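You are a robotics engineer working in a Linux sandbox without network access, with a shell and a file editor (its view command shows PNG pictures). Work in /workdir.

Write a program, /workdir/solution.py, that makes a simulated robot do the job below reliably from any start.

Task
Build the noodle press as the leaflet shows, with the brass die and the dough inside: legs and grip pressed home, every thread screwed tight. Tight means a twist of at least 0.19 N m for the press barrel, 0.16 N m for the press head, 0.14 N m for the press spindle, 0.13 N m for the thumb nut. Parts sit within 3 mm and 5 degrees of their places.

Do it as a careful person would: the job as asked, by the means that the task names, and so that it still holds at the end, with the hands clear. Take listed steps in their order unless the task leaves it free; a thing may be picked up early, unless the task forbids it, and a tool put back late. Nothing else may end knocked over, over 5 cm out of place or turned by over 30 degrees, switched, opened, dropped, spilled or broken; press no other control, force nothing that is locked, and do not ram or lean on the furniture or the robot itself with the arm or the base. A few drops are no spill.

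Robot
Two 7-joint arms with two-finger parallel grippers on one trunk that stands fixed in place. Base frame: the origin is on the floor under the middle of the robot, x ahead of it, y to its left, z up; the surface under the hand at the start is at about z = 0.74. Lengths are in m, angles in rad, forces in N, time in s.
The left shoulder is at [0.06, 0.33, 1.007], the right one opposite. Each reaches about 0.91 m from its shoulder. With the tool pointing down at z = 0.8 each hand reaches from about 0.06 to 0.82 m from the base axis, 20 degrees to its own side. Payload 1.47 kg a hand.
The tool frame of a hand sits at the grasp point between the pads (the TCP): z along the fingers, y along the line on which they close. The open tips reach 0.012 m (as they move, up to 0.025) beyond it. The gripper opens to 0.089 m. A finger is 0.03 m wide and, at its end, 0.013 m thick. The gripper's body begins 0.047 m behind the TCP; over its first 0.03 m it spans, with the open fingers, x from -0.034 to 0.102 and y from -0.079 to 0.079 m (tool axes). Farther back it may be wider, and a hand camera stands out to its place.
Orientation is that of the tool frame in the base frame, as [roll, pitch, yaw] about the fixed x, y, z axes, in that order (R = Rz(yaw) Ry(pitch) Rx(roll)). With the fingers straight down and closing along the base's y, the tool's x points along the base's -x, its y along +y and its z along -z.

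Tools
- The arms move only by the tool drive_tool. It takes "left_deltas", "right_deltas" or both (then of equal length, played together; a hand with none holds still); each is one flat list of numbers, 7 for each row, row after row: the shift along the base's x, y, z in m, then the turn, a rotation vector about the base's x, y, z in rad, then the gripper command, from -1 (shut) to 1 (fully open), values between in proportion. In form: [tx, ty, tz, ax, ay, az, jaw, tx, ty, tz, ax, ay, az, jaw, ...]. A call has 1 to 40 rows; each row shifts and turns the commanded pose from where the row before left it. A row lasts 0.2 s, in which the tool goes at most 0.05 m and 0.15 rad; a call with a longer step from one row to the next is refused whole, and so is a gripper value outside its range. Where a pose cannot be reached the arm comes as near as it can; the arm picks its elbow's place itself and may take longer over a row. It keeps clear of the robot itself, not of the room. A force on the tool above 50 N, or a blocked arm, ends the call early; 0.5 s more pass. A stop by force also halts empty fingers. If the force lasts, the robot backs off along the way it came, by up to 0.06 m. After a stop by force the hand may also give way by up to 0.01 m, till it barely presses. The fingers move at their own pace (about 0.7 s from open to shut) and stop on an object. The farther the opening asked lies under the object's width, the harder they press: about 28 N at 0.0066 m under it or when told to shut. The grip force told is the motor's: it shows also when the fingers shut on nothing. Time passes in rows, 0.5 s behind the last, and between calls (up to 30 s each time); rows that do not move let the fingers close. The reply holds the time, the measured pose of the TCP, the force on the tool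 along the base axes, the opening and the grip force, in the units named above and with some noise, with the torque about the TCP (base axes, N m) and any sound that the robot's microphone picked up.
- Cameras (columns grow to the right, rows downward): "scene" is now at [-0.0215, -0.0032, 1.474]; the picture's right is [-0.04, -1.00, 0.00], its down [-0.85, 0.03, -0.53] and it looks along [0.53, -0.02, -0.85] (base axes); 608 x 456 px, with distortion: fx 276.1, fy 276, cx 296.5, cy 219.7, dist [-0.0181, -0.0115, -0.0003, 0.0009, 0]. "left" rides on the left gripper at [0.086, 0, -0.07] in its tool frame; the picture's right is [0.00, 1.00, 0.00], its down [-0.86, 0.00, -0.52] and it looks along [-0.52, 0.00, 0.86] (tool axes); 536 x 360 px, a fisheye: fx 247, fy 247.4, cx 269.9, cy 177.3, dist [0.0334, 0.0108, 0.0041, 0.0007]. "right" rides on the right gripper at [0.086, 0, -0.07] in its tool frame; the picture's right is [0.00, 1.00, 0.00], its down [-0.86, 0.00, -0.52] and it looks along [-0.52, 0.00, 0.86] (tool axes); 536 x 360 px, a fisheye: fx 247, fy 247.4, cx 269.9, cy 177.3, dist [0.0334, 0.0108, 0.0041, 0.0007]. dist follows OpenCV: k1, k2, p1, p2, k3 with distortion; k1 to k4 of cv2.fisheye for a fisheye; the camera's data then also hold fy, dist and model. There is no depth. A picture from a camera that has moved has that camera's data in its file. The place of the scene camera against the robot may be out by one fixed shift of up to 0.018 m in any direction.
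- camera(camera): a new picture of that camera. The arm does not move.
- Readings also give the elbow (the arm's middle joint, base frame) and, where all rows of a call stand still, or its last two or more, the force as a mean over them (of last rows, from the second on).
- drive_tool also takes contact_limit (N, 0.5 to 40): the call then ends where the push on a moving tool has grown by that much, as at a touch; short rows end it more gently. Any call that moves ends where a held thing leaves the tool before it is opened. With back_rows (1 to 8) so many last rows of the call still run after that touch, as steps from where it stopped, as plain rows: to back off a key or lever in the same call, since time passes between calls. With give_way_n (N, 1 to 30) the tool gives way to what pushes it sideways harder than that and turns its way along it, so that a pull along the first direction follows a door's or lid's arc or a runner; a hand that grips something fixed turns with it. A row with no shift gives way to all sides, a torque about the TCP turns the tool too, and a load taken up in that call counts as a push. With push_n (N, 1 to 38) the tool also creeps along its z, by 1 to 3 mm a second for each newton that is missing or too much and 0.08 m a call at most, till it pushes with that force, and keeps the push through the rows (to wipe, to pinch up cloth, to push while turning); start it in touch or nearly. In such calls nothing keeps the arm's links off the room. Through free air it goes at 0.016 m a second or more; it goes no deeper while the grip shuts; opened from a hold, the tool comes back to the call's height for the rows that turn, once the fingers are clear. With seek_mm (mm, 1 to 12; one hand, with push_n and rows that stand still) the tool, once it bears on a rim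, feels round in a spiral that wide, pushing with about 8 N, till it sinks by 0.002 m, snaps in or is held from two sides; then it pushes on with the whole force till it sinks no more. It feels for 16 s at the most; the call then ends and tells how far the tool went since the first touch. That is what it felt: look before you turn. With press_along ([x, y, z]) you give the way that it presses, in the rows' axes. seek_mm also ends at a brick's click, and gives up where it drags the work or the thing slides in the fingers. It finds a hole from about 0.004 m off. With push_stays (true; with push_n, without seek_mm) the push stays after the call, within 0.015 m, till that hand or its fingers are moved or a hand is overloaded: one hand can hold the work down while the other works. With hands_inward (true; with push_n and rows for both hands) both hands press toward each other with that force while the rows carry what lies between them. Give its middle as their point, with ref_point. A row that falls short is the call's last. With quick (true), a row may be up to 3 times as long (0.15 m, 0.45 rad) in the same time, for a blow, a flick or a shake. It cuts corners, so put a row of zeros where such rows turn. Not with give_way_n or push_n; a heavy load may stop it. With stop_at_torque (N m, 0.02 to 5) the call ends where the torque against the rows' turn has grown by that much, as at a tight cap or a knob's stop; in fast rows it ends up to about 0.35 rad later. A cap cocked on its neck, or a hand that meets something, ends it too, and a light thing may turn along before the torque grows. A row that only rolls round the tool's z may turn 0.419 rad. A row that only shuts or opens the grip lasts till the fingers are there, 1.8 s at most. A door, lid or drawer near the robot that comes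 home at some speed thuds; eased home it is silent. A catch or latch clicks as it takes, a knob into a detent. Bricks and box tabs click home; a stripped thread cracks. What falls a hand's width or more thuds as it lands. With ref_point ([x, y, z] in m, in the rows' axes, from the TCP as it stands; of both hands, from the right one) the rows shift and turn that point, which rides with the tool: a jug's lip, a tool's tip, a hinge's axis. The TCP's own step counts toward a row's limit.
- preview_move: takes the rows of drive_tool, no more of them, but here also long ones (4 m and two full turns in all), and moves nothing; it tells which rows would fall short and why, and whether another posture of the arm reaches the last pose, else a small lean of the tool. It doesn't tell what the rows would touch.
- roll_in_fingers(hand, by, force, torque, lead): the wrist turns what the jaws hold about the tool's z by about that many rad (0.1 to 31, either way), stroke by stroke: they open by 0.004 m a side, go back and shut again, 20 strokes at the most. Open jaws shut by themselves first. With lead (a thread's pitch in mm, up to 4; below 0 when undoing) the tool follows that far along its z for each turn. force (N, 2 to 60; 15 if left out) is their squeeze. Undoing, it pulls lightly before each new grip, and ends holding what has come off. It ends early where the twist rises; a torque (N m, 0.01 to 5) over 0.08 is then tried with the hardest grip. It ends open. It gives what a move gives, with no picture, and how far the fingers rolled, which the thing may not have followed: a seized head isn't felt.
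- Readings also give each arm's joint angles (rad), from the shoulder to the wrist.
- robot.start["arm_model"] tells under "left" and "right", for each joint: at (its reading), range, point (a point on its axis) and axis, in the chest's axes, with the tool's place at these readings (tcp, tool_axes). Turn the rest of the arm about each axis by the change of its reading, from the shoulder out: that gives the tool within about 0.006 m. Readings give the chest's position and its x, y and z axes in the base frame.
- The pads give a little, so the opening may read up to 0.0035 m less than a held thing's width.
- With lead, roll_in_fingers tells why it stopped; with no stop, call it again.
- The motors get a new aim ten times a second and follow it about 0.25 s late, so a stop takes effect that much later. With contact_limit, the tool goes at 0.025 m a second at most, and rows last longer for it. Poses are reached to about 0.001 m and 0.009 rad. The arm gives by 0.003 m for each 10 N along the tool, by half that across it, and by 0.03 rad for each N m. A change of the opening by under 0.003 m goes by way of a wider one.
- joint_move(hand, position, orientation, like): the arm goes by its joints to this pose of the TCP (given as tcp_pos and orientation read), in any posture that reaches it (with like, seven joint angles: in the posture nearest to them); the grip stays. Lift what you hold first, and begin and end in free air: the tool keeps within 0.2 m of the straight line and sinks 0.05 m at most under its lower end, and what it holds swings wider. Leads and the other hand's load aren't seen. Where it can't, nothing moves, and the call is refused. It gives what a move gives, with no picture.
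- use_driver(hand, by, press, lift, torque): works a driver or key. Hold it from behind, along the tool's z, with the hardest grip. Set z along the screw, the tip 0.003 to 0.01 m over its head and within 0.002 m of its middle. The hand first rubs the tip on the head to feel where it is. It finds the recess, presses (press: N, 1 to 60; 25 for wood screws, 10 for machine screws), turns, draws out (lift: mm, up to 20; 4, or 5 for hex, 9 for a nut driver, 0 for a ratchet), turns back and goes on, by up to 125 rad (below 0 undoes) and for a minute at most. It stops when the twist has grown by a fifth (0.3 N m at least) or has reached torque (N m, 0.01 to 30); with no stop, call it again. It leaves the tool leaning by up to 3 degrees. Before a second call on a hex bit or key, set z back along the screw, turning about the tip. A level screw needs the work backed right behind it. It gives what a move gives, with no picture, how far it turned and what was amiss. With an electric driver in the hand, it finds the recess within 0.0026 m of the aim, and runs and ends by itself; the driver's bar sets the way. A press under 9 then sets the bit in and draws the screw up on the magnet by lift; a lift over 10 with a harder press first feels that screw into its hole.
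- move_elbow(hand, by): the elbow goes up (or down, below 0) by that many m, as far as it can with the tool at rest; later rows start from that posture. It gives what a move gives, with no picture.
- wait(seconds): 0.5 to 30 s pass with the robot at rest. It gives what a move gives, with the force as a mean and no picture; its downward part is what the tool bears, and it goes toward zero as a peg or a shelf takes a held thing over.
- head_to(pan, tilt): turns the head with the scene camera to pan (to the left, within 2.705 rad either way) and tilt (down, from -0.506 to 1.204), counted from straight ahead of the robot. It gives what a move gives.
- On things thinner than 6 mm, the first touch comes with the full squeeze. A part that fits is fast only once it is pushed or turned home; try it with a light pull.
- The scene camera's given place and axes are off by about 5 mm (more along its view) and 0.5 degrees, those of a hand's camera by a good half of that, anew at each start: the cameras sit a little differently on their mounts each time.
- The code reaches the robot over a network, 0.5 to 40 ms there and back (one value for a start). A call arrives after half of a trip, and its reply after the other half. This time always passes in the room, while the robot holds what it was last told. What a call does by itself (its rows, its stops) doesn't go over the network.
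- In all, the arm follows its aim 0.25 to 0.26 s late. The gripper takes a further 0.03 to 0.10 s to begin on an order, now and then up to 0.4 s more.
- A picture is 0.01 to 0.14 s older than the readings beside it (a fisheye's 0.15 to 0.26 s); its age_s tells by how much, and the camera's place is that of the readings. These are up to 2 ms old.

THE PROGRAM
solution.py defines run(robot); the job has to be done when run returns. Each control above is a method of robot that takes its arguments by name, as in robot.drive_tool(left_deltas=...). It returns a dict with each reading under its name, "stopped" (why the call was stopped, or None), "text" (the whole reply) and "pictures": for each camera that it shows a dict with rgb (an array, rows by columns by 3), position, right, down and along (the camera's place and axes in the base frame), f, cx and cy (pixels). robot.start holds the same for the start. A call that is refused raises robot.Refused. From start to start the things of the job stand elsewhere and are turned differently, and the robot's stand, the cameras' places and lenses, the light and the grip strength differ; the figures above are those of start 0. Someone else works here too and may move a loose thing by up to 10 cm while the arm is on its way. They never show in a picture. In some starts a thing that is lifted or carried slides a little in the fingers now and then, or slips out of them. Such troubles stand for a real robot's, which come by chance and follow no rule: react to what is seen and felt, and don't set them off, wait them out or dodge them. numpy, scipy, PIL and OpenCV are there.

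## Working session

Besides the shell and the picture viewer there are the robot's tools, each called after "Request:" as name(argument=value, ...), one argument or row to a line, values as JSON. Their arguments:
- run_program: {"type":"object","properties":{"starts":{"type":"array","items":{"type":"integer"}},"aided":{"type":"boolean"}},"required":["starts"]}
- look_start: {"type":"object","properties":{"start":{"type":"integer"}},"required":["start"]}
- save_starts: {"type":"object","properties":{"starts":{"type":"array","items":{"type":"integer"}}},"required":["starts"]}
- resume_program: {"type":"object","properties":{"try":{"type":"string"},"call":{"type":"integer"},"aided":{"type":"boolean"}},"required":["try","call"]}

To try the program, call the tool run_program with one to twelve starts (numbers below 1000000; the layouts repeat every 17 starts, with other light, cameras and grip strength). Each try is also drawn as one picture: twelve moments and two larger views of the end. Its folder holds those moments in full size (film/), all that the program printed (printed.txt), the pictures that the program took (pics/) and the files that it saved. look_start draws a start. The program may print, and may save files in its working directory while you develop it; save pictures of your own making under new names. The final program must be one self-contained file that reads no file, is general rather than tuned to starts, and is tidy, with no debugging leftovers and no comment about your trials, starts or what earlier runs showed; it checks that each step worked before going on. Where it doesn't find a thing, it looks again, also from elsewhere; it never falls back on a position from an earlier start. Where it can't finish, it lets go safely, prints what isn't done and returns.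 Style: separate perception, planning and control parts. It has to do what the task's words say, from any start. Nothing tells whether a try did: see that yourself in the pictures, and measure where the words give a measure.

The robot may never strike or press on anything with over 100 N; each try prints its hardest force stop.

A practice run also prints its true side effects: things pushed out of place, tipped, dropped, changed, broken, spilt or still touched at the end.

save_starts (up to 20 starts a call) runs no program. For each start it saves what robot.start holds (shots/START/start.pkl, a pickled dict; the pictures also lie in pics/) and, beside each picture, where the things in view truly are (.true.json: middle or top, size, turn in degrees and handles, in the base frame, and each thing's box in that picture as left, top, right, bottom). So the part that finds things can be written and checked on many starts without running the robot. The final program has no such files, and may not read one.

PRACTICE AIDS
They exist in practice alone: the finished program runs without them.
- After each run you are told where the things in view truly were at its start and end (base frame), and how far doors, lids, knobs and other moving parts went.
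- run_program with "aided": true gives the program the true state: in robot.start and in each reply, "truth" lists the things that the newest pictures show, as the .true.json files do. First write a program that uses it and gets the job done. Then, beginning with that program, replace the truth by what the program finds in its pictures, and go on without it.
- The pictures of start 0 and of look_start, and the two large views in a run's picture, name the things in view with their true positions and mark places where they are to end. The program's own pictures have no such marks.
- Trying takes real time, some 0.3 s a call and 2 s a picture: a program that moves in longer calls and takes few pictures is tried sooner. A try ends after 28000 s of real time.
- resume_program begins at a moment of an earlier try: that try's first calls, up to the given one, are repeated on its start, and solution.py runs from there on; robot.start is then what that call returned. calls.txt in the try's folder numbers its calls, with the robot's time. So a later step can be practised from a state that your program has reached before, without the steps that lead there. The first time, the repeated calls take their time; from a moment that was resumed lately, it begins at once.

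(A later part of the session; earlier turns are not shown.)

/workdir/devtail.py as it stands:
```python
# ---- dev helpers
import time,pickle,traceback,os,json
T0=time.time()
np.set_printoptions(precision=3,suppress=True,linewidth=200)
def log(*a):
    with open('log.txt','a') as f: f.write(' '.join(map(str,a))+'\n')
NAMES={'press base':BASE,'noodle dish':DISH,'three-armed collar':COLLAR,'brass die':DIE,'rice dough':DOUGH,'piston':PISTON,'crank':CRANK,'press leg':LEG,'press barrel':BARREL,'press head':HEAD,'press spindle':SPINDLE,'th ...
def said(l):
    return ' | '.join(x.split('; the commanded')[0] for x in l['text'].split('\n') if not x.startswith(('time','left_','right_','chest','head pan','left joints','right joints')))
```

View /workdir/m1.png

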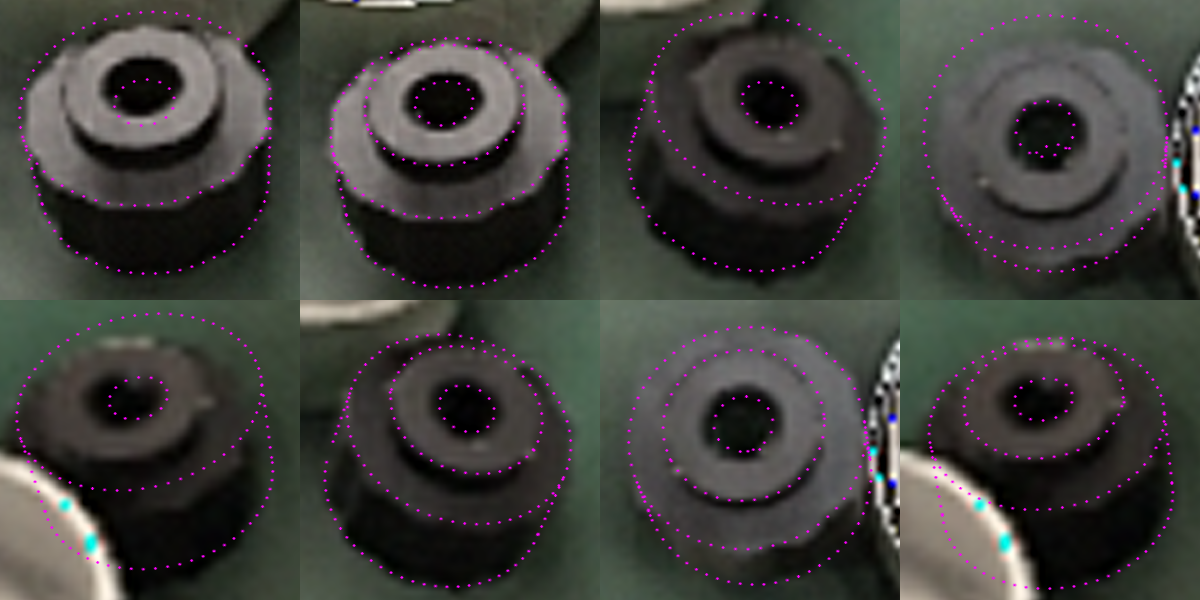

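```bash
cd /workdir; wc -l src/*.py; cat mk.sh; cat src/00_head.py src/10_models.py
```

```text
   102 src/00_head.py
   285 src/10_models.py
   294 src/20_vision.py
    62 src/30_table.py
   254 src/32_search.py
   185 src/34_world.py
   143 src/40_plan.py
   347 src/42_grasp.py
   170 src/50_arm.py
   441 src/60_build.py
  2283 total
#!/bin/bash
# mk.sh experiment.py : sources + dev helpers + experiment
cd /workdir; cat src/*.py devtail.py "$@" > solution.py; python3 -m py_compile solution.py && date
"""Builds the noodle press of the leaflet with two arms.

The file has four parts:
  MODELS      the shapes of the parts and of the hand
  PERCEPTION  finds the parts in the hand cameras' pictures and measures their poses
  PLANNING    chooses hands, grasps and arm postures that keep clear of the other things
  CONTROL     moves the arms, carries out the leaflet's steps and checks each one

Lengths are in m and angles in rad; the outlines of the parts are given in mm.
"""
import contextlib
import functools
import itertools
import math
import re

import cv2
import numpy as np
from scipy import ndimage
from scipy.spatial import cKDTree
from scipy.spatial.transform import Rotation

MM = 0.001
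UP = np.array([0.0, 0.0, 1.0])
HANDS = ("left", "right")


def turn(vector):
    """The rotation matrix of a rotation vector."""
    return cv2.Rodrigues(np.asarray(vector, float))[0]


def rotvec(matrix):
    return Rotation.from_matrix(matrix).as_rotvec()


def yaw_turn(angle):
    return turn(angle * UP)


def unit(vector):
    vector = np.asarray(vector, float)
    return vector / (np.linalg.norm(vector, axis=-1, keepdims=True) + 1e-12)


def wrap(angle, period=2 * math.pi):
    return (angle + period / 2) % period - period / 2


def swing(a, b):
    """The least rotation that takes direction a to direction b."""
    axis = np.cross(a, b)
    if np.linalg.norm(axis) < 1e-9:
        return np.eye(3) if np.dot(a, b) > 0 else turn(math.pi * unit(np.cross(a, [0.6, 0.8, 0.1])))
    return turn(unit(axis) * math.atan2(np.linalg.norm(axis), np.dot(a, b)))


def box_corners(low, high):
    return np.where(np.arange(8)[:, None] & [1, 2, 4], high, low)


class Pose:
    """A place p and an orientation R."""

    def __init__(self, p=(0.0, 0.0, 0.0), R=None):
        self.p = np.array(p, float)
        self.R = np.eye(3) if R is None else np.array(R, float)

    def __matmul__(self, other):
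        return Pose(self.p + self.R @ other.p, self.R @ other.R)

    def inverse(self):
        return Pose(-self.R.T @ self.p, self.R.T)

    def apply(self, points):
        return np.asarray(points, float) @ self.R.T + self.p

    def local(self, points):
        return (np.asarray(points, float) - self.p) @ self.R

    def shifted(self, shift):
        return Pose(self.p + shift, self.R)

    def raised(self, height):
        return Pose(self.p + height * UP, self.R)

    def turned(self, rotation, about):
        return Pose(about + rotation @ (self.p - about), rotation @ self.R)

    @property
    def axis(self):
        return self.R[:, 2]

    @property
    def yaw(self):
        return math.atan2(self.R[1, 0], self.R[0, 0])

    @property
    def tilt(self):
        return math.acos(np.clip(self.R[2, 2], -1, 1))


# ======================================================================================
# MODELS
# ======================================================================================

class Lathe:
    """A turned solid: a closed outline of (radius, height) in mm, counter-clockwise.

    A corner with a third number shows as an edge in pictures, with that weight.
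    """

    CELL = 0.1 * MM

    def __init__(self, outline, at=(0.0, 0.0)):
        self.outline = np.array([corner[:2] for corner in outline], float) * MM
        self.weights = [corner[2] if len(corner) > 2 else 0 for corner in outline]
        self.at, self.hole = np.array(at, float) * MM, False
        radius, (low, high) = self.outline[:, 0].max(), np.sort(self.outline[:, 1])[[0, -1]]
        self.low, self.high = np.r_[self.at - radius, low], np.r_[self.at + radius, high]

    def section(self):
        """A picture of how deep each point of the cut through the axis lies inside, with a border of 1 mm."""
        shift = np.array([self.outline[:, 0].max(), -self.low[2]]) + MM
        size = np.array([self.high[2] + shift[1] + MM, 2 * shift[0]]) / self.CELL
        inside = np.zeros(size.astype(int), np.uint8)
        for half in self.outline, self.outline[::-1] * [-1, 1]:
            cv2.fillPoly(inside, [np.round((half + shift) / self.CELL).astype(np.int32)], 1)
        return cv2.distanceTransform(inside, cv2.DIST_L2, 5) * self.CELL

    def contains(self, points, margin):
        """Which points lie at least that deep inside."""
        radii = np.linalg.norm(points[..., :2] - self.at, axis=-1)
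        rows = (points[..., 2] - self.low[2] + MM) / self.CELL
        columns = (radii + self.outline[:, 0].max() + MM) / self.CELL
        return self.section[np.clip(rows, 0, self.section.shape[0] - 1).astype(int),
                            np.clip(columns, 0, self.section.shape[1] - 1).astype(int)] > margin

    def edges(self, spacing):
        """Points, tangents and weights along the marked corners."""
        for (radius, height), weight in zip(self.outline, self.weights):
            if weight:
                count = max(12, int(2 * math.pi * radius / spacing))
                angle = np.arange(count) * 2 * math.pi / count
                cos, sin, one = np.cos(angle), np.sin(angle), np.ones(count)
                yield (np.c_[self.at[0] + radius * cos, self.at[1] + radius * sin, height * one],
                       np.c_[-sin, cos, 0 * one], weight * one)

    def flanks(self, spacing):
        """Rows (x, y, radius, height, slope) along the outer sides, for their outlines."""
        for (r0, z0), (r1, z1) in zip(self.outline, np.roll(self.outline, -1, axis=0)):
            if z1 - z0 > 2.5 * MM:
                count = max(1, int((z1 - z0 - MM) / spacing))
                for share in (np.arange(count) + 0.5) / count:
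                    yield (*self.at, r0 + share * (r1 - r0), z0 + share * (z1 - z0), (r1 - r0) / (z1 - z0))

    def surface(self, spacing):
        """Points and outward normals all over the solid."""
        for start, end in zip(self.outline, np.roll(self.outline, -1, axis=0)):
            length = np.linalg.norm(end - start)
            if length < 1e-6 or max(start[0], end[0]) == 0:
                continue
            outward, upward = (end - start)[::-1] * [1, -1] / length
            rings = max(1, round(length / spacing))
            for share in (np.arange(rings) + 0.5) / rings:
                radius, height = start + share * (end - start)
                count = max(3, round(2 * math.pi * radius * length / rings / spacing ** 2))
                angle = (np.arange(count) + share * 7) * 2 * math.pi / count
                cos, sin, one = np.cos(angle), np.sin(angle), np.ones(count)
                yield (np.c_[self.at[0] + radius * cos, self.at[1] + radius * sin, height * one],
                       np.c_[outward * cos, outward * sin, upward * one])


class Block:
    """A box between two corners in mm, turned by yaw about the part's axis; or a box-shaped hole."""

    def __init__(self, low, high, yaw=0.0, hole=False, weight=1.0):
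        self.start, self.end = np.array(low, float) * MM, np.array(high, float) * MM
        self.R, self.hole, self.weight = yaw_turn(yaw), hole, weight
        corners = box_corners(self.start, self.end) @ self.R.T
        self.low, self.high = corners.min(0), corners.max(0)

    def contains(self, points, margin):
        local = points @ self.R
        return ((local > self.start + margin) & (local < self.end - margin)).all(-1)

    def edges(self, spacing):
        for axis in range(3):
            length = self.end[axis] - self.start[axis]
            count = max(1, int(length / spacing))
            for corner in range(8):
                if not corner >> axis & 1:
                    points = np.tile(np.where([corner & 1, corner & 2, corner & 4], self.end, self.start), (count, 1))
                    points[:, axis] += (np.arange(count) + 0.5) / count * length
                    yield points @ self.R.T, np.tile(self.R[:, axis], (count, 1)), np.full(count, self.weight)

    def flanks(self, spacing):
        return ()

    def surface(self, spacing):
        if self.hole:
            return
        counts = np.maximum(1, np.round((self.end - self.start) / spacing)).astype(int)
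        lines = [a + (np.arange(n) + 0.5) / n * (b - a) for a, b, n in zip(self.start, self.end, counts)]
        for axis in range(3):
            for sign, level in ((-1, self.start), (1, self.end)):
                grid = np.meshgrid(*[level[i] if i == axis else lines[i] for i in range(3)])
                points = np.stack(grid, -1).reshape(-1, 3)
                yield points @ self.R.T, np.tile(sign * self.R[:, axis], (len(points), 1))


class Shape:
    """A part's solid, with its origin in the middle of its foot and z along its axis."""

    def __init__(self, name, colour, solids, period=0.0, mirror=False):
        self.name, self.colour, self.solids = name, colour, solids
        self.period = period    # the turn about z after which it looks alike; 0 for a round part
        self.mirror = mirror    # a cup whose outer wall mirrors the board, so that only its mouth shows
        self.low = np.min([solid.low for solid in solids], 0)
        self.high = np.max([solid.high for solid in solids], 0)
        self.height = self.high[2]
        self.middle = np.array([0, 0, self.height / 2]) if period < 6 else (self.low + self.high) / 2
        self.cell = max(0.4 * MM, (self.high - self.low).max() / 260)
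        self.spacing = float(np.clip((self.high - self.low).max() / 60, 1.3 * MM, 6 * MM))
        self._samples = {}

    def voxels(self):
        counts = np.ceil((self.high - self.low) / self.cell).astype(int) + 2
        lines = [self.low[i] + (np.arange(counts[i]) - 0.5) * self.cell for i in range(3)]
        voxels, margin = np.zeros(counts, bool), 0.95 * self.cell
        for solid in self.solids:
            x, y, z = (slice(*np.searchsorted(lines[i], [solid.low[i] - MM, solid.high[i] + MM])) for i in range(3))
            layer = np.stack(np.meshgrid(0.0, lines[1][y], lines[2][z], indexing="ij"), -1)[0]
            for i in range(x.start, x.stop):
                layer[..., 0] = lines[0][i]
                if solid.hole:
                    voxels[i, y, z] &= ~solid.contains(layer, -margin)
                else:
                    voxels[i, y, z] |= solid.contains(layer, margin)
        return voxels

    def inside(self, points):
        index = ((points - self.low) / self.cell + 1).astype(np.int32)
        return self.voxels[tuple(np.clip(index[..., i], 0, self.voxels.shape[i] - 1) for i in range(3))]

    def samples(self, coarse=1):
        """Edge points with their tangents and weights, and flank rows."""
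        if coarse not in self._samples:
            spacing = self.spacing * coarse
            edges = [edge for solid in self.solids for edge in solid.edges(spacing)]
            points, tangents, weights = (np.concatenate(column) for column in zip(*edges))
            free = ~self.inside(points)
            flanks = np.array([row for solid in self.solids for row in solid.flanks(spacing)]).reshape(-1, 5)
            self._samples[coarse] = points[free], tangents[free], weights[free], flanks[:0] if self.mirror else flanks
        return self._samples[coarse]

    def surface(self):
        """Points all over the part."""
        if "surface" not in self._samples:
            patches = [patch for solid in self.solids for patch in solid.surface(2 * self.spacing)]
            points, normals = (np.concatenate(column) for column in zip(*patches))
            free = ~self.inside(points + normals * MM)
            self._samples["surface"] = points[free]
        return self._samples["surface"]

    def coloured(self):
        """Points that fill the silhouette in which the part shows its colour."""
        return self.surface() * [1, 1, 0] + self.height * UP if self.mirror else self.surface()

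    def hides(self, points, eye, skip=1.0 * MM):
        """Which points, in the part's frame, its solid hides from the eye."""
        ways = unit(eye - points)
        with np.errstate(divide="ignore", invalid="ignore"):
            near, far = np.sort([(self.low - points) / ways, (self.high - points) / ways], axis=0)
        enter = np.maximum(np.nanmax(near, 1), skip)
        leave = np.minimum(np.nanmin(far, 1), np.linalg.norm(eye - points, axis=1))
        hidden, through = np.zeros(len(points), bool), leave > enter
        if through.any():
            lengths = (leave - enter)[through]
            shares = np.linspace(0, 1, int(np.clip(lengths.max() / (1.2 * MM), 4, 70)), dtype=np.float32)
            steps = (enter[through, None] + lengths[:, None] * shares).astype(np.float32)
            rays = points[through, None].astype(np.float32) + steps[..., None] * ways[through, None].astype(np.float32)
            hidden[through] = self.inside(rays).any(1)
        return hidden


THIRDS = [i * 2 * math.pi / 3 for i in range(3)]
LEG_CIRCLE = 71.8
LEG_PLACES = [(LEG_CIRCLE * math.cos(a), LEG_CIRCLE * math.sin(a)) for a in THIRDS]
CRANK_ARM = 61.0
CUP = [(0, 0), (23.1, 0.5, 1), (23.2, 18, 1), (21.7, 18.1, 1), (21.5, 2.8, 0.3), (0, 2.8)]

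SOCKETS = Shape("sockets", "red", [
    Lathe([(5.4, 8), (11.4, 8), (11.4, 9, 0.4), (10.6, 25.8, 1), (5.4, 25.6, 1.5)], at) for at in LEG_PLACES], THIRDS[1])
BASE = Shape("base", "red", [
    Lathe([(0, 0), (92, 0.5, 0.3), (92, 8, 1), (46, 8.6, 0.4), (46, 13, 0.6), (43, 13.2, 1), (43, 8, 0.4),
           (0, 8)]), *SOCKETS.solids], THIRDS[1])
LEG = Shape("leg", "brass", [Lathe([
    (0, 0), (5, 0, 1), (5, 15), (9.5, 15, 1), (9.5, 17.5, 0.3), (7.9, 24), (7.9, 65), (9.2, 70), (9.2, 74.9, 1.5),
    (3.8, 74.9, 0.5), (3.8, 86), (2.2, 89.7, 1), (0, 89.7)])])
DISH = Shape("dish", "steel", [Lathe([(0, 0), (41.4, 0), (53, 25.5, 1), (50.8, 25.5), (41, 3.2, 0.5), (0, 2)])],
             mirror=True)
COLLAR = Shape("collar", "brass", [
    Lathe([(19.4, 0, 0.5), (33.8, 0, 0.5), (34, 8, 1), (26.8, 8, 0.3), (26.6, 17, 1), (24.5, 17, 1), (24.5, 7.5, 0.3),
           (19.4, 7.5, 1)]),
    *[Block((31, -5.8, 0), (63, 5.8, 7.3), a, weight=0.7) for a in THIRDS],
    *[Lathe([(4.6, 0, 0.3), (11, 0, 0.5), (11, 8, 1), (4.6, 8, 1.5)], at) for at in LEG_PLACES]], THIRDS[1])
DIE = Shape("brass die", "brass", [Lathe(CUP)])
STEEL_DIE = Shape("steel die", "steel", [Lathe(CUP)], mirror=True)
BARREL = Shape("barrel", "brass", [Lathe([
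    (28, 0, 1), (30.8, 0, 1), (31, 12, 1), (27.2, 15.3, 0.5), (26.3, 65), (26.7, 66), (26.7, 74.9, 1), (24.6, 75, 1),
    (24.3, 9.5, 0.5), (28, 9.5)])])
DOUGH = Shape("dough", "white", [Lathe([(0, 0), (17, 0.4, 1), (19.7, 3), (19.7, 36), (17.7, 39.4, 1), (0, 40)])])
PISTON = Shape("piston", "brass", [Lathe([
    (0, 0), (21.4, 0), (22.9, 2.2, 0.7), (23.3, 10.6, 1), (7.7, 13, 0.5), (7.8, 27.3, 1), (6, 28), (0, 28)])])
HEAD = Shape("head", "brass", [Lathe([
    (28, 0, 1), (30.6, 0, 1), (30.2, 15, 1), (16.1, 17, 0.5), (15.9, 35.3, 1), (6.6, 35.1, 1), (6.4, 11, 1), (28, 11)])])
SPINDLE = Shape("spindle", "steel", [
    Lathe([(0, 0), (4.6, 0, 0.5), (5.9, 1), (5.9, 56.9), (14, 56.9, 1), (14, 71, 1), (2.9, 71), (2.9, 92), (2, 92.9, 1),
           (0, 93)]),
    Block((-4.3, -4.3, 71), (4.3, 4.3, 81))], math.pi / 2)
CRANK = Shape("crank", "brass", [
    Block((-10.9, -10.9, 0), (10.9, 10.9, 10.8)), Block((10, -5.7, 0), (68.5, 5.7, 10.7)),
    Block((-4.9, -4.9, 0), (4.9, 4.9, 10.8), hole=True),
    Lathe([(0, 9), (3.8, 9), (3.8, 11, 0.5), (3.8, 26), (2.9, 29.2, 1), (0, 29.2)], (CRANK_ARM, 0))], 2 * math.pi)
NUT = Shape("thumb nut", "black", [Lathe([
    (3.1, 0, 0.5), (8.5, 0, 1), (8.5, 3.3), (12.7, 3.3, 1), (13, 16, 1), (3.1, 16.1, 1)])])
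GRIP = Shape("grip", "wood", [Lathe([
    (4, 0, 1), (9, 0, 1), (11.3, 24, 0.3), (9.9, 29), (7, 33.1, 0.6), (0, 33.1), (0, 19), (4, 19)])])
RACK = Shape("rack", "brown", [Block((-30, -135, 0), (30, 135, 30))], math.pi)
RACK_HOLES = 15 * MM     # the height of the floors of its holes
BOARD = Shape("board", "green", [Block((-175, -430, 0), (175, 430, 10), weight=0.4)], math.pi)
LOOSE_PARTS = [BASE, DISH, COLLAR, LEG, LEG, LEG, BARREL, HEAD, PISTON, DIE, CRANK, DOUGH, STEEL_DIE, SPINDLE, NUT, GRIP]


class Step:
    """A step of the leaflet: a part goes to its seat on a parent. Places and heights are in mm.

    entry: the height over the seat at which the two first overlap.
    rest: the height over the seat at which the part is let go, or at which its thread begins.
    joint: "laid", "let in" (it sinks the rest of the way by itself), "pressed" or "screwed".
    """

    def __init__(self, shape, parent, seat, entry, joint="laid", rest=0.0, pitch=0.0, twist=0.0):
        self.shape, self.parent, self.joint = shape, parent, joint
        self.seat, self.entry, self.rest = Pose(np.array(seat) * MM), entry * MM, rest * MM
        self.pitch, self.twist = pitch, twist


STEPS = [
    *[Step(LEG, BASE, (*place, 12), 14, "pressed") for place in LEG_PLACES],
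    Step(DISH, BASE, (0, 0, 9.6), 4),
    Step(COLLAR, BASE, (0, 0, 86.5), 15),
    Step(DIE, COLLAR, (0, 0, 7.5), 10),
    Step(BARREL, COLLAR, (0, 0, 8), 18, "screwed", rest=6, pitch=3, twist=0.19),
    Step(DOUGH, BARREL, (0, 0, 3.5), 72, "let in", rest=46),
    Step(PISTON, BARREL, (0, 0, 43.5), 32, "let in", rest=15),
    Step(HEAD, BARREL, (0, 0, 65), 10, "screwed", rest=5, pitch=3, twist=0.16),
    Step(SPINDLE, HEAD, (0, 0, 7), 28.5, "screwed", rest=12, pitch=1.75, twist=0.14),
    Step(CRANK, SPINDLE, (0, 0, 71.5), 21.5),
    Step(NUT, SPINDLE, (0, 0, 82.5), 10.5, "screwed", rest=6.5, pitch=1, twist=0.13),
    Step(GRIP, CRANK, (CRANK_ARM, 0, 11), 18, "pressed"),
]

# Each material's colours against the board's green, as a mixture of normal spreads. A row holds the share, then the
# means and the spreads of: log of red over green, log of blue over green, log of brightness.
COLOURS = {
    "green": [(0.93, 0.0, 0.0, 0.0, 0.04, 0.03, 0.14), (0.07, 0.06, -0.02, -0.4, 0.06, 0.06, 0.35)],
    "leaf": [(1.0, -0.07, -0.45, -0.05, 0.06, 0.14, 0.2)],
    "table": [(0.66, 0.42, -0.19, 0.33, 0.04, 0.04, 0.14), (0.34, 0.37, -0.1, 0.45, 0.05, 0.04, 0.16)],
    "brown": [(0.5, 0.45, -0.14, 0.0, 0.05, 0.05, 0.16), (0.5, 0.52, -0.23, -0.1, 0.04, 0.06, 0.27)],
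    "wood": [(0.55, 0.53, -0.41, -0.38, 0.06, 0.08, 0.3), (0.45, 0.48, -0.27, 0.15, 0.06, 0.07, 0.18)],
    "red": [(0.54, 0.89, 0.02, -0.09, 0.13, 0.05, 0.22), (0.46, 0.68, 0.08, 0.15, 0.12, 0.05, 0.17)],
    "brass": [(0.33, 0.41, -0.67, 0.15, 0.06, 0.11, 0.23), (0.27, 0.32, -0.47, 0.44, 0.07, 0.13, 0.32),
              (0.15, 0.6, -1.24, -0.7, 0.08, 0.28, 0.2), (0.15, 0.49, -0.87, -0.31, 0.08, 0.17, 0.2),
              (0.1, 0.3, -0.85, -0.7, 0.1, 0.3, 0.25)],
    "steel": [(0.7, 0.22, 0.05, 0.44, 0.045, 0.05, 0.22), (0.15, 0.18, 0.0, -0.05, 0.06, 0.06, 0.26),
              (0.15, 0.16, 0.11, 0.99, 0.05, 0.04, 0.24)],
    "white": [(0.65, 0.2, 0.06, 0.93, 0.04, 0.04, 0.18), (0.35, 0.2, 0.0, 0.35, 0.045, 0.05, 0.28)],
    "black": [(0.7, 0.19, 0.1, -0.2, 0.05, 0.05, 0.25), (0.3, 0.14, 0.04, -0.85, 0.09, 0.06, 0.4)],
    "blue": [(1.0, -0.6, 0.4, 0.1, 0.35, 0.15, 0.4)],
    "other": [(1.0, 0.3, -0.2, 0.0, 0.5, 0.7, 0.9)],
}
LOOKALIKES = [{"steel", "white", "black"}, {"wood", "brown"}]
```

```bash
cd /workdir; cat src/60_build.py
```

```text
class Builder:
    """Carries out the leaflet's steps."""

    ATTEMPTS = 6
    TWIST_MARGIN = 1.5
    # Where the left hand stands for a survey: x, y and the bearing in which it looks. The right hand mirrors it.
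    SURVEYS = ([(0.36, 0.44, -1.57), (0.58, 0.42, -1.57), (0.60, 0.20, 1.57), (0.36, 0.18, 1.57), (0.38, 0.10, -1.57),
                (0.55, 0.08, -1.57)],
               [(0.33, 0.40, 0.6), (0.58, 0.44, -2.4), (0.60, 0.25, 2.4), (0.42, 0.26, -0.8), (0.33, 0.12, 0.5),
                (0.56, 0.10, 3.0)])

    def __init__(self, robot):
        self.link = Link(robot)
        self.arms = [Arm(self.link, hand) for hand in HANDS]
        self.world = self.planner = None
        self.surveys = 0
        self.last_seen = None       # where a part that has gone astray was last known to be

    def build(self):
        done = 0
        try:
            self.get_to_know_table()
            for step in STEPS:
                self.carry_out(step)
                done += 1
        except Trouble as trouble:
            print(f"Stopping: {trouble}.")
        self.stand_clear()
        if done < len(STEPS):
            print("Not fitted:", ", ".join(step.shape.name for step in STEPS[done:]))
        else:
            print("The noodle press is built.")

    # Moving about

    def travel(self, arm, goal, opening=None):
        """Parks the other hand, and brings this one to a pose."""
        self.make_way(arm)
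        self.move(arm, goal, arm.opening if opening is None else opening)

    def move(self, arm, goal, opening):
        """Brings a hand to a pose, over the things in between; an empty one opens as asked on its way down."""
        ups, across, downs = self.planner.route(arm, goal, opening)
        rise, fall = ([pose for pose, _, _ in stations] for stations in (ups, downs))
        legs = [([pose for pose, _ in self.planner.sweep(arm.kinematics, start, end)[1:-1]] + [last], end)
                for (_, start, _), (last, end, _) in zip(across, across[1:])]
        if arm.load:
            arm.glide(*rise, *[pose for poses, _ in legs for pose in poses], *fall, speed=0.7)
            return
        if rise:
            arm.glide(*rise, rest=0)
        for poses, angles in legs:
            try:
                arm.swing_to(poses[-1], angles)
            except Refusal:
                arm.glide(*poses)
        arm.asked = opening
        if fall or abs(opening - arm.opening) > 0.004:
            arm.glide(*fall, goal)

    def check_reached(self, arm, goal):
        """Where an arm has stopped short of a pose, it is not sent there again."""
        if np.linalg.norm(arm.pose.p - goal.p) > 0.008 or np.linalg.norm(rotvec(arm.pose.R @ goal.R.T)) > 0.1:
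            self.planner.shortfalls.append((arm.kinematics, goal))
            raise Trouble(f"the {arm.hand} arm does not get there")

    def make_way(self, arm):
        for other in self.arms:
            if other is not arm:
                self.park(other)

    def park(self, arm):
        if arm.parked:
            return
        if self.planner:
            self.move(arm, arm.parking, arm.opening)
        else:
            arm.swing_to(arm.parking, arm.parked_angles)

    def stand_clear(self):
        """Puts down whatever is still held and parks both hands."""
        for arm in sorted(self.arms, key=lambda arm: not arm.load):
            with contextlib.suppress(Trouble):
                self.free_hand(arm)
            try:
                self.park(arm)
            except Trouble:
                with contextlib.suppress(Trouble):
                    arm.glide(arm.pose.raised(0.08), speed=0.5)

    # Looking

    def survey(self):
        """Pictures of the whole table from both hands, from other places than the last time."""
        views = []
        places = self.SURVEYS[self.surveys % len(self.SURVEYS)]
        self.surveys += 1
        for arm in [arm for arm in self.arms if not arm.load]:
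            self.make_way(arm)
            for x, y, bearing in places:
                pose = Pose([x, arm.side * y, 1.05], pointing_down(arm.side * bearing))
                if self.planner:
                    pose = self.planner.clear_above(arm, pose, WIDEST)
                    if not pose:
                        continue
                    self.travel(arm, pose, WIDEST)
                else:
                    angles = arm.kinematics.solve(pose)
                    if angles is None:
                        continue
                    with contextlib.suppress(Refusal):
                        arm.swing_to(pose, angles)
                views.append(arm.look())
        return views

    def get_to_know_table(self):
        views = self.survey()
        try:
            self.world = World(views)
        except Trouble:
            self.world = World(views + self.survey())
        self.planner = Planner(self.world, self.arms)
        for arm in reversed(self.arms):
            views += self.look_round(self.world.press[0].pose.p, arm)
        self.world.calibrate(views)

    def look_round(self, place, arm=None):
        """Close pictures of a place from several sides."""
        arm, views = arm or self.planner.nearest_arm(place), []
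        for pose in self.planner.lookouts(arm, place, WIDEST):
            self.travel(arm, pose, WIDEST)
            views.append(arm.look())
        return views

    def seek(self, shape):
        """Looks for a part that has gone astray: first where it was last, then all over the table."""
        place, self.last_seen = self.last_seen, None
        if place is not None and self.world.find_near(shape, self.look_round(place), place):
            return
        for _ in self.SURVEYS:
            self.world.revise(self.survey())
            if shape not in self.world.missing():
                return
        if not self.world.loose_parts(shape):
            raise Lost(f"the {shape.name} is not to be seen")

    # Taking a part

    def fetch(self, step):
        """Takes a step's part up, by a stop on the board if it lies badly or out of the right hand's reach."""
        for _ in range(10):
            if step.shape in self.world.missing():
                self.seek(step.shape)
            bodies = self.world.loose_parts(step.shape)
            doubtful = [body for body in bodies if not body.sure]
            if doubtful:
                self.doubt(doubtful[0])
                continue
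            move = self.planner.next_move(bodies, step)
            if not move:
                self.planner.shortfalls.clear()
                raise Trouble(f"no hand can bring the {step.shape.name} to its place")
            if not self.approach(move):
                self.doubt(move.body)
                continue
            self.take(move, step)
            if move.final:
                return move
            self.put_down(move.arm, move.target)
        raise Trouble(f"the {step.shape.name} does not stay where it was seen")

    def doubt(self, body):
        """Forgets a part's pose, so that it is looked for afresh."""
        self.world.loose.remove(body)
        self.last_seen = body.middle

    def approach(self, move):
        """Brings the open fingers round a part; false if a last look does not show it there."""
        arm, body, grasp = move.arm, move.body, move.grasp
        above = backed(body.pose @ grasp.tool, grasp.standoff)
        self.travel(arm, above, grasp.opening)
        self.check_reached(arm, above)
        if not self.world.confirm(body, [arm.look()]):
            return False
        tool = body.pose @ grasp.tool
        arm.glide(backed(tool, grasp.standoff - 0.005), rest=0)
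        touched = arm.drive(creep(tool.p - arm.pose.p, 0.004) + still(1), contact_limit=4)
        if np.linalg.norm(tool.p - arm.pose.p) < (0.003 if touched else 0.005):
            return True
        if touched:
            self.doubt(body)
            self.planner.failures.append(tool)
        else:
            self.planner.shortfalls.append((arm.kinematics, tool))
        arm.glide(backed(tool, grasp.standoff), speed=0.5)
        raise Trouble(f"the fingers do not get round the {body.shape.name}")

    def close_on(self, move):
        arm, body, grasp = move.arm, move.body, move.grasp
        arm.set_opening(0)
        if not -0.0045 < arm.opening - grasp.width < 0.005:
            self.doubt(body)
            self.planner.failures.append(arm.pose)
            arm.set_opening(grasp.opening)
            arm.glide(backed(arm.pose, grasp.standoff), speed=0.5)
            raise Trouble(f"the fingers did not close on the {body.shape.name} as they should")
        planned = grasp.tool.inverse()
        arm.load, arm.grasp, arm.snapped = body, grasp, False
        arm.grip = planned.shifted((arm.pose.local(body.pose.p) - planned.p) * [1, 0, 1])
        self.world.loose.remove(body)

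    def take(self, move, step):
        arm, body = move.arm, move.body
        self.close_on(move)
        if body.threaded:
            arm.roll(-2 * math.pi * (step.rest / MM / step.pitch + 1), step.pitch, 2 * self.TWIST_MARGIN * step.twist)
            body.threaded = False
        out = body.pose.axis if body.shape in SLENDER and body.pose.tilt < 0.8 else UP
        arm.glide(arm.pose.shifted(0.03 * out), speed=0.5, rest=0)

    def bring_over(self, arm, target, height, keen=False):
        """Carries the load over a target, and measures there how it sits in the fingers; gives the view."""
        above = arm.tool_for(target).raised(height)
        self.travel(arm, above)
        self.check_reached(arm, above)
        body, view = arm.load, arm.look()
        body.pose = arm.load_pose
        self.world.cover([body])
        arm.grip = measure_grip(body, arm.grip, view, keen or body.shape is DISH)
        body.pose = arm.load_pose
        return view

    def let_go(self, arm):
        """Opens the fingers a little and draws them off the part."""
        body, arm.load = arm.load, None
        body.pose = arm.load_pose
        arm.set_opening(arm.grasp.loosened)
        arm.glide(backed(arm.pose, arm.grasp.standoff), speed=0.5)
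        return body

    def put_down(self, arm, target):
        """Sets the load on the board."""
        self.bring_over(arm, target, 0.025)
        body = arm.load
        target = Pose(target.p, swing(body.pose.axis, target.axis) @ body.pose.R)
        arm.glide(arm.tool_for(target).raised(0.008), speed=0.5, rest=0)
        arm.drive(creep(-0.014 * UP, 0.002), contact_limit=2)
        self.let_go(arm)
        body.pose = resting(body.shape, np.r_[body.middle[:2], self.world.board.top[2]], target.R)
        body.sure = target.tilt < 0.02
        self.world.loose.append(body)

    def free_hand(self, arm):
        target = arm.load and self.planner.spot_for_load(arm)
        if target:
            self.put_down(arm, target)

    # Fitting a part

    def carry_out(self, step):
        """Does a step; after a mishap it frees the hands, looks at how things stand and tries again."""
        self.last_seen = None
        for attempt in range(self.ATTEMPTS):
            try:
                if not (attempt and self.recover(step, attempt)):
                    self.fit(step)
                return
            except Lost:
                raise
            except Trouble as trouble:
                print(f"Fitting the {step.shape.name}: {trouble}.")
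                if isinstance(trouble, Slip):
                    self.last_seen = np.r_[trouble.place[:2], TABLE + 0.03]
        raise Trouble(f"the {step.shape.name} could not be fitted")

    def recover(self, step, attempt):
        """True if the part turns out to lie in its place already."""
        for arm in self.arms:
            self.free_hand(arm)
            if arm.load:
                raise Lost(f"there is no room to put the {arm.load.shape.name} down")
        body = Body(step.shape, self.world.seat_of(step))
        astray = self.last_seen is not None and step.shape in self.world.missing()
        if astray and np.linalg.norm((self.last_seen - body.pose.p)[:2]) < 0.04:
            if step.joint == "let in" and self.tamp(self.planner.nearest_arm(body.top), body, step):
                return True
            seen = self.see_at_seat(body, step, self.look_round(body.middle))
            if seen and self.sits(seen, body) and step.joint == "laid" and body.shape is not CRANK:
                self.world.press.append(body)
                return True
            if seen:
                self.world.loose.append(seen)
        if attempt % 2 == 0:
            self.world.revise(self.survey())
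        return False

    def fit(self, step):
        move = self.fetch(step)
        arm = move.arm
        self.insert(move, step)
        if step.joint == "pressed":
            self.press_home(arm, step)
        if step.joint == "screwed":
            arm = self.screw_tight(move, step)
        body = self.let_go(arm)
        if not (step.joint == "let in" and self.tamp(arm, body, step)):
            self.check_fitted(body, step, [arm.look()])

    def insert(self, move, step):
        """Lowers the load into its seat as far as it goes without pressing or turning."""
        arm, body = move.arm, move.body
        target, hover, surveyed = move.target, step.entry - step.rest + Planner.HOVER, False
        for attempt in range(3):
            view = self.bring_over(arm, target, hover, keen=attempt > 0)
            if not self.world.locate_press([view], [body]) and not surveyed:
                on_base, surveyed = self.world.press[0].pose.inverse() @ target, True
                self.world.find_press(self.survey())
                view = self.bring_over(arm, self.world.press[0].pose @ on_base, hover)
                self.world.locate_press([view], [body])
            seat = self.world.seat_of(step, [view], [body])
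            R = swing(body.pose.axis, UP) @ body.pose.R
            if body.shape in FITTING_TURN:
                R = yaw_turn(-wrap(Pose(R=R).yaw - seat.yaw, FITTING_TURN[body.shape])) @ R
            target = Pose(seat.p + step.rest * UP, R)
            above = step.entry - step.rest + 0.005
            arm.glide(arm.tool_for(target).raised(above), speed=0.5, rest=0)
            beyond = 0.0 if step.joint == "let in" else 0.004
            touched = arm.drive(creep(-(above + beyond) * UP, 0.002), give_way_n=2, contact_limit=5)
            if body.shape is DISH:      # held by its rim, it bears no push; the ring on the base guides it in
                return
            if touched and not arm.snapped and arm.load_pose.p[2] > target.p[2] + 0.002:
                arm.drive(still(4), push_n=8, seek_mm=3, press_along=[0, 0, -1])
            if arm.snapped or arm.load_pose.p[2] < target.p[2] + 0.003:
                return
            arm.glide(arm.pose.raised(0.015), speed=0.4, rest=0)
        raise Trouble("it does not go in")

    def tamp(self, arm, body, step):
        """Nudges a part down the barrel with the shut fingertips; true if they feel its top at the right height."""
        body.pose = self.world.seat_of(step)
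        R = swing(arm.pose.axis, -UP) @ arm.pose.R
        on_top = Pose(body.top + tip_reach(0) * UP, R)
        outside = Pose(self.world.fitted(BARREL).top + (tip_reach(0) + 0.03) * UP, R)
        self.travel(arm, outside, 0.0)
        for x, y in (0, 0), (0.005, 0), (-0.005, 0), (0, 0.006), (0, -0.006), (0, 0):
            arm.glide(on_top.shifted(R @ [x, y, 0]).raised(0.02), speed=0.5)
            arm.drive(creep(-0.026 * UP, 0.002), contact_limit=5)
            if arm.pose.p[2] > on_top.p[2] + 0.0015:
                arm.drive(still(4), push_n=12)
            excess = arm.pose.p[2] - on_top.p[2]
            arm.glide(arm.pose.raised(0.02 - excess), speed=0.5, rest=0)
            if excess < 0.0015:
                break
        arm.glide(outside, speed=0.5)
        if -0.004 < excess < 0.0015 or excess > 0 and body.shape is DOUGH:      # the piston may yet right the dough
            self.world.press.append(body)
        return body in self.world.press

    def press_home(self, arm, step):
        """Pushes until the part is heard to snap in; failing that, it must hold against a light pull."""
        for force in (10, 13, 16):
            if not arm.snapped:
                arm.drive(still(4), push_n=force, press_along=[0, 0, -1])
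        if not arm.snapped:
            arm.drive(creep(0.006 * UP, 0.002))
            if not arm.drive(creep((step.entry + 0.005) * UP, 0.002), contact_limit=3):
                raise Trouble("it does not snap home")

    def screw_tight(self, move, step):
        """Turns the part until it twice bears the twist asked for; gives the arm that holds it."""
        arm, body = move.arm, move.body
        seat = self.world.seat_of(step)
        if arm.pose.axis[2] > -math.cos(0.1):
            self.let_go(arm)
            body.pose, body.sure = seat.raised(step.rest), True
            self.world.loose.append(body)
            move = self.planner.regrasp(body)
            if not move or not self.approach(move):
                raise Trouble("it cannot be gripped along its axis")
            self.close_on(move)
            arm = move.arm
        on_seat = Pose(seat.p + Grasp(body.shape, PINCHES[body.shape][0]).tool.p, swing(arm.pose.axis, -UP) @ arm.pose.R)
        turns, tight = 0.0, 0
        while turns < step.rest / MM / step.pitch + 4:
            if turns or np.linalg.norm((arm.pose.p - on_seat.p)[:2]) > 0.002:
                arm.asked = arm.grasp.loosened
                arm.drive(still(not turns))
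                arm.glide(on_seat.raised(max(0.0, step.rest - turns * step.pitch * MM) * (not tight)))
            rolled, stopped = arm.roll(0.6 if tight else 4 * math.pi, step.pitch, self.TWIST_MARGIN * step.twist)
            turns += rolled / (2 * math.pi) + 0.01
            tight = tight + 1 if stopped else 0
            if tight == 2:
                body.threaded = True
                return arm
        self.let_go(arm)
        raise Trouble("its thread does not take")

    # Checking

    def see_at_seat(self, body, step, views):
        """The part as the views show it at its seat, or None; the body itself is put where it ought to be."""
        self.world.locate_press(views, [body])
        seat = self.world.seat_of(step)
        yaw = Pose(R=swing(body.pose.axis, UP) @ body.pose.R).yaw
        body.pose = Pose(seat.p, yaw_turn(yaw - wrap(yaw - seat.yaw, COLLAR.period) * (body.shape is COLLAR)))
        seen = self.world.measure_fitted(body, step, views)
        seen.sure, seen.threaded = True, body.threaded
        return seen if seen.support > 0.3 else None

    @staticmethod
    def sits(seen, body):
        aside, above = np.linalg.norm((seen.middle - body.middle)[:2]), seen.middle[2] - body.middle[2]
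        if body.shape is CRANK:
            return abs(above) < 0.008 and seen.pose.tilt < CRANK_DROOP + 0.09
        return aside < 0.0027 and -0.004 < above < (0.0015 if body.shape is DISH else 0.0025) and seen.pose.tilt < 0.07

    def check_fitted(self, body, step, views):
        """Looks whether the part sits in its place; from then on it counts as a part of the press."""
        seen = self.see_at_seat(body, step, views)
        if not (seen and self.sits(seen, body)) or body.shape is SPINDLE:
            self.world.loose.append(body)
            try:
                views = views + self.look_round(body.top)
            finally:
                self.world.loose.remove(body)
            seen = self.see_at_seat(body, step, views)
        if not seen:
            self.last_seen = body.middle
            raise Trouble("it is not to be seen in its place")
        if not self.sits(seen, body):
            self.world.loose.append(seen)
            raise Trouble("it does not sit down in its place")
        self.world.press.append(body)
        if body.shape is SPINDLE:
            self.world.measure_turn(body, views, np.arange(6) * SPINDLE.period / 6)
        if body.shape is NUT:
            self.world.measure_turn(self.world.fitted(CRANK), views, (-0.1, -0.05, 0.0, 0.05, 0.1))


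def run(robot):
    Builder(robot).build()
```

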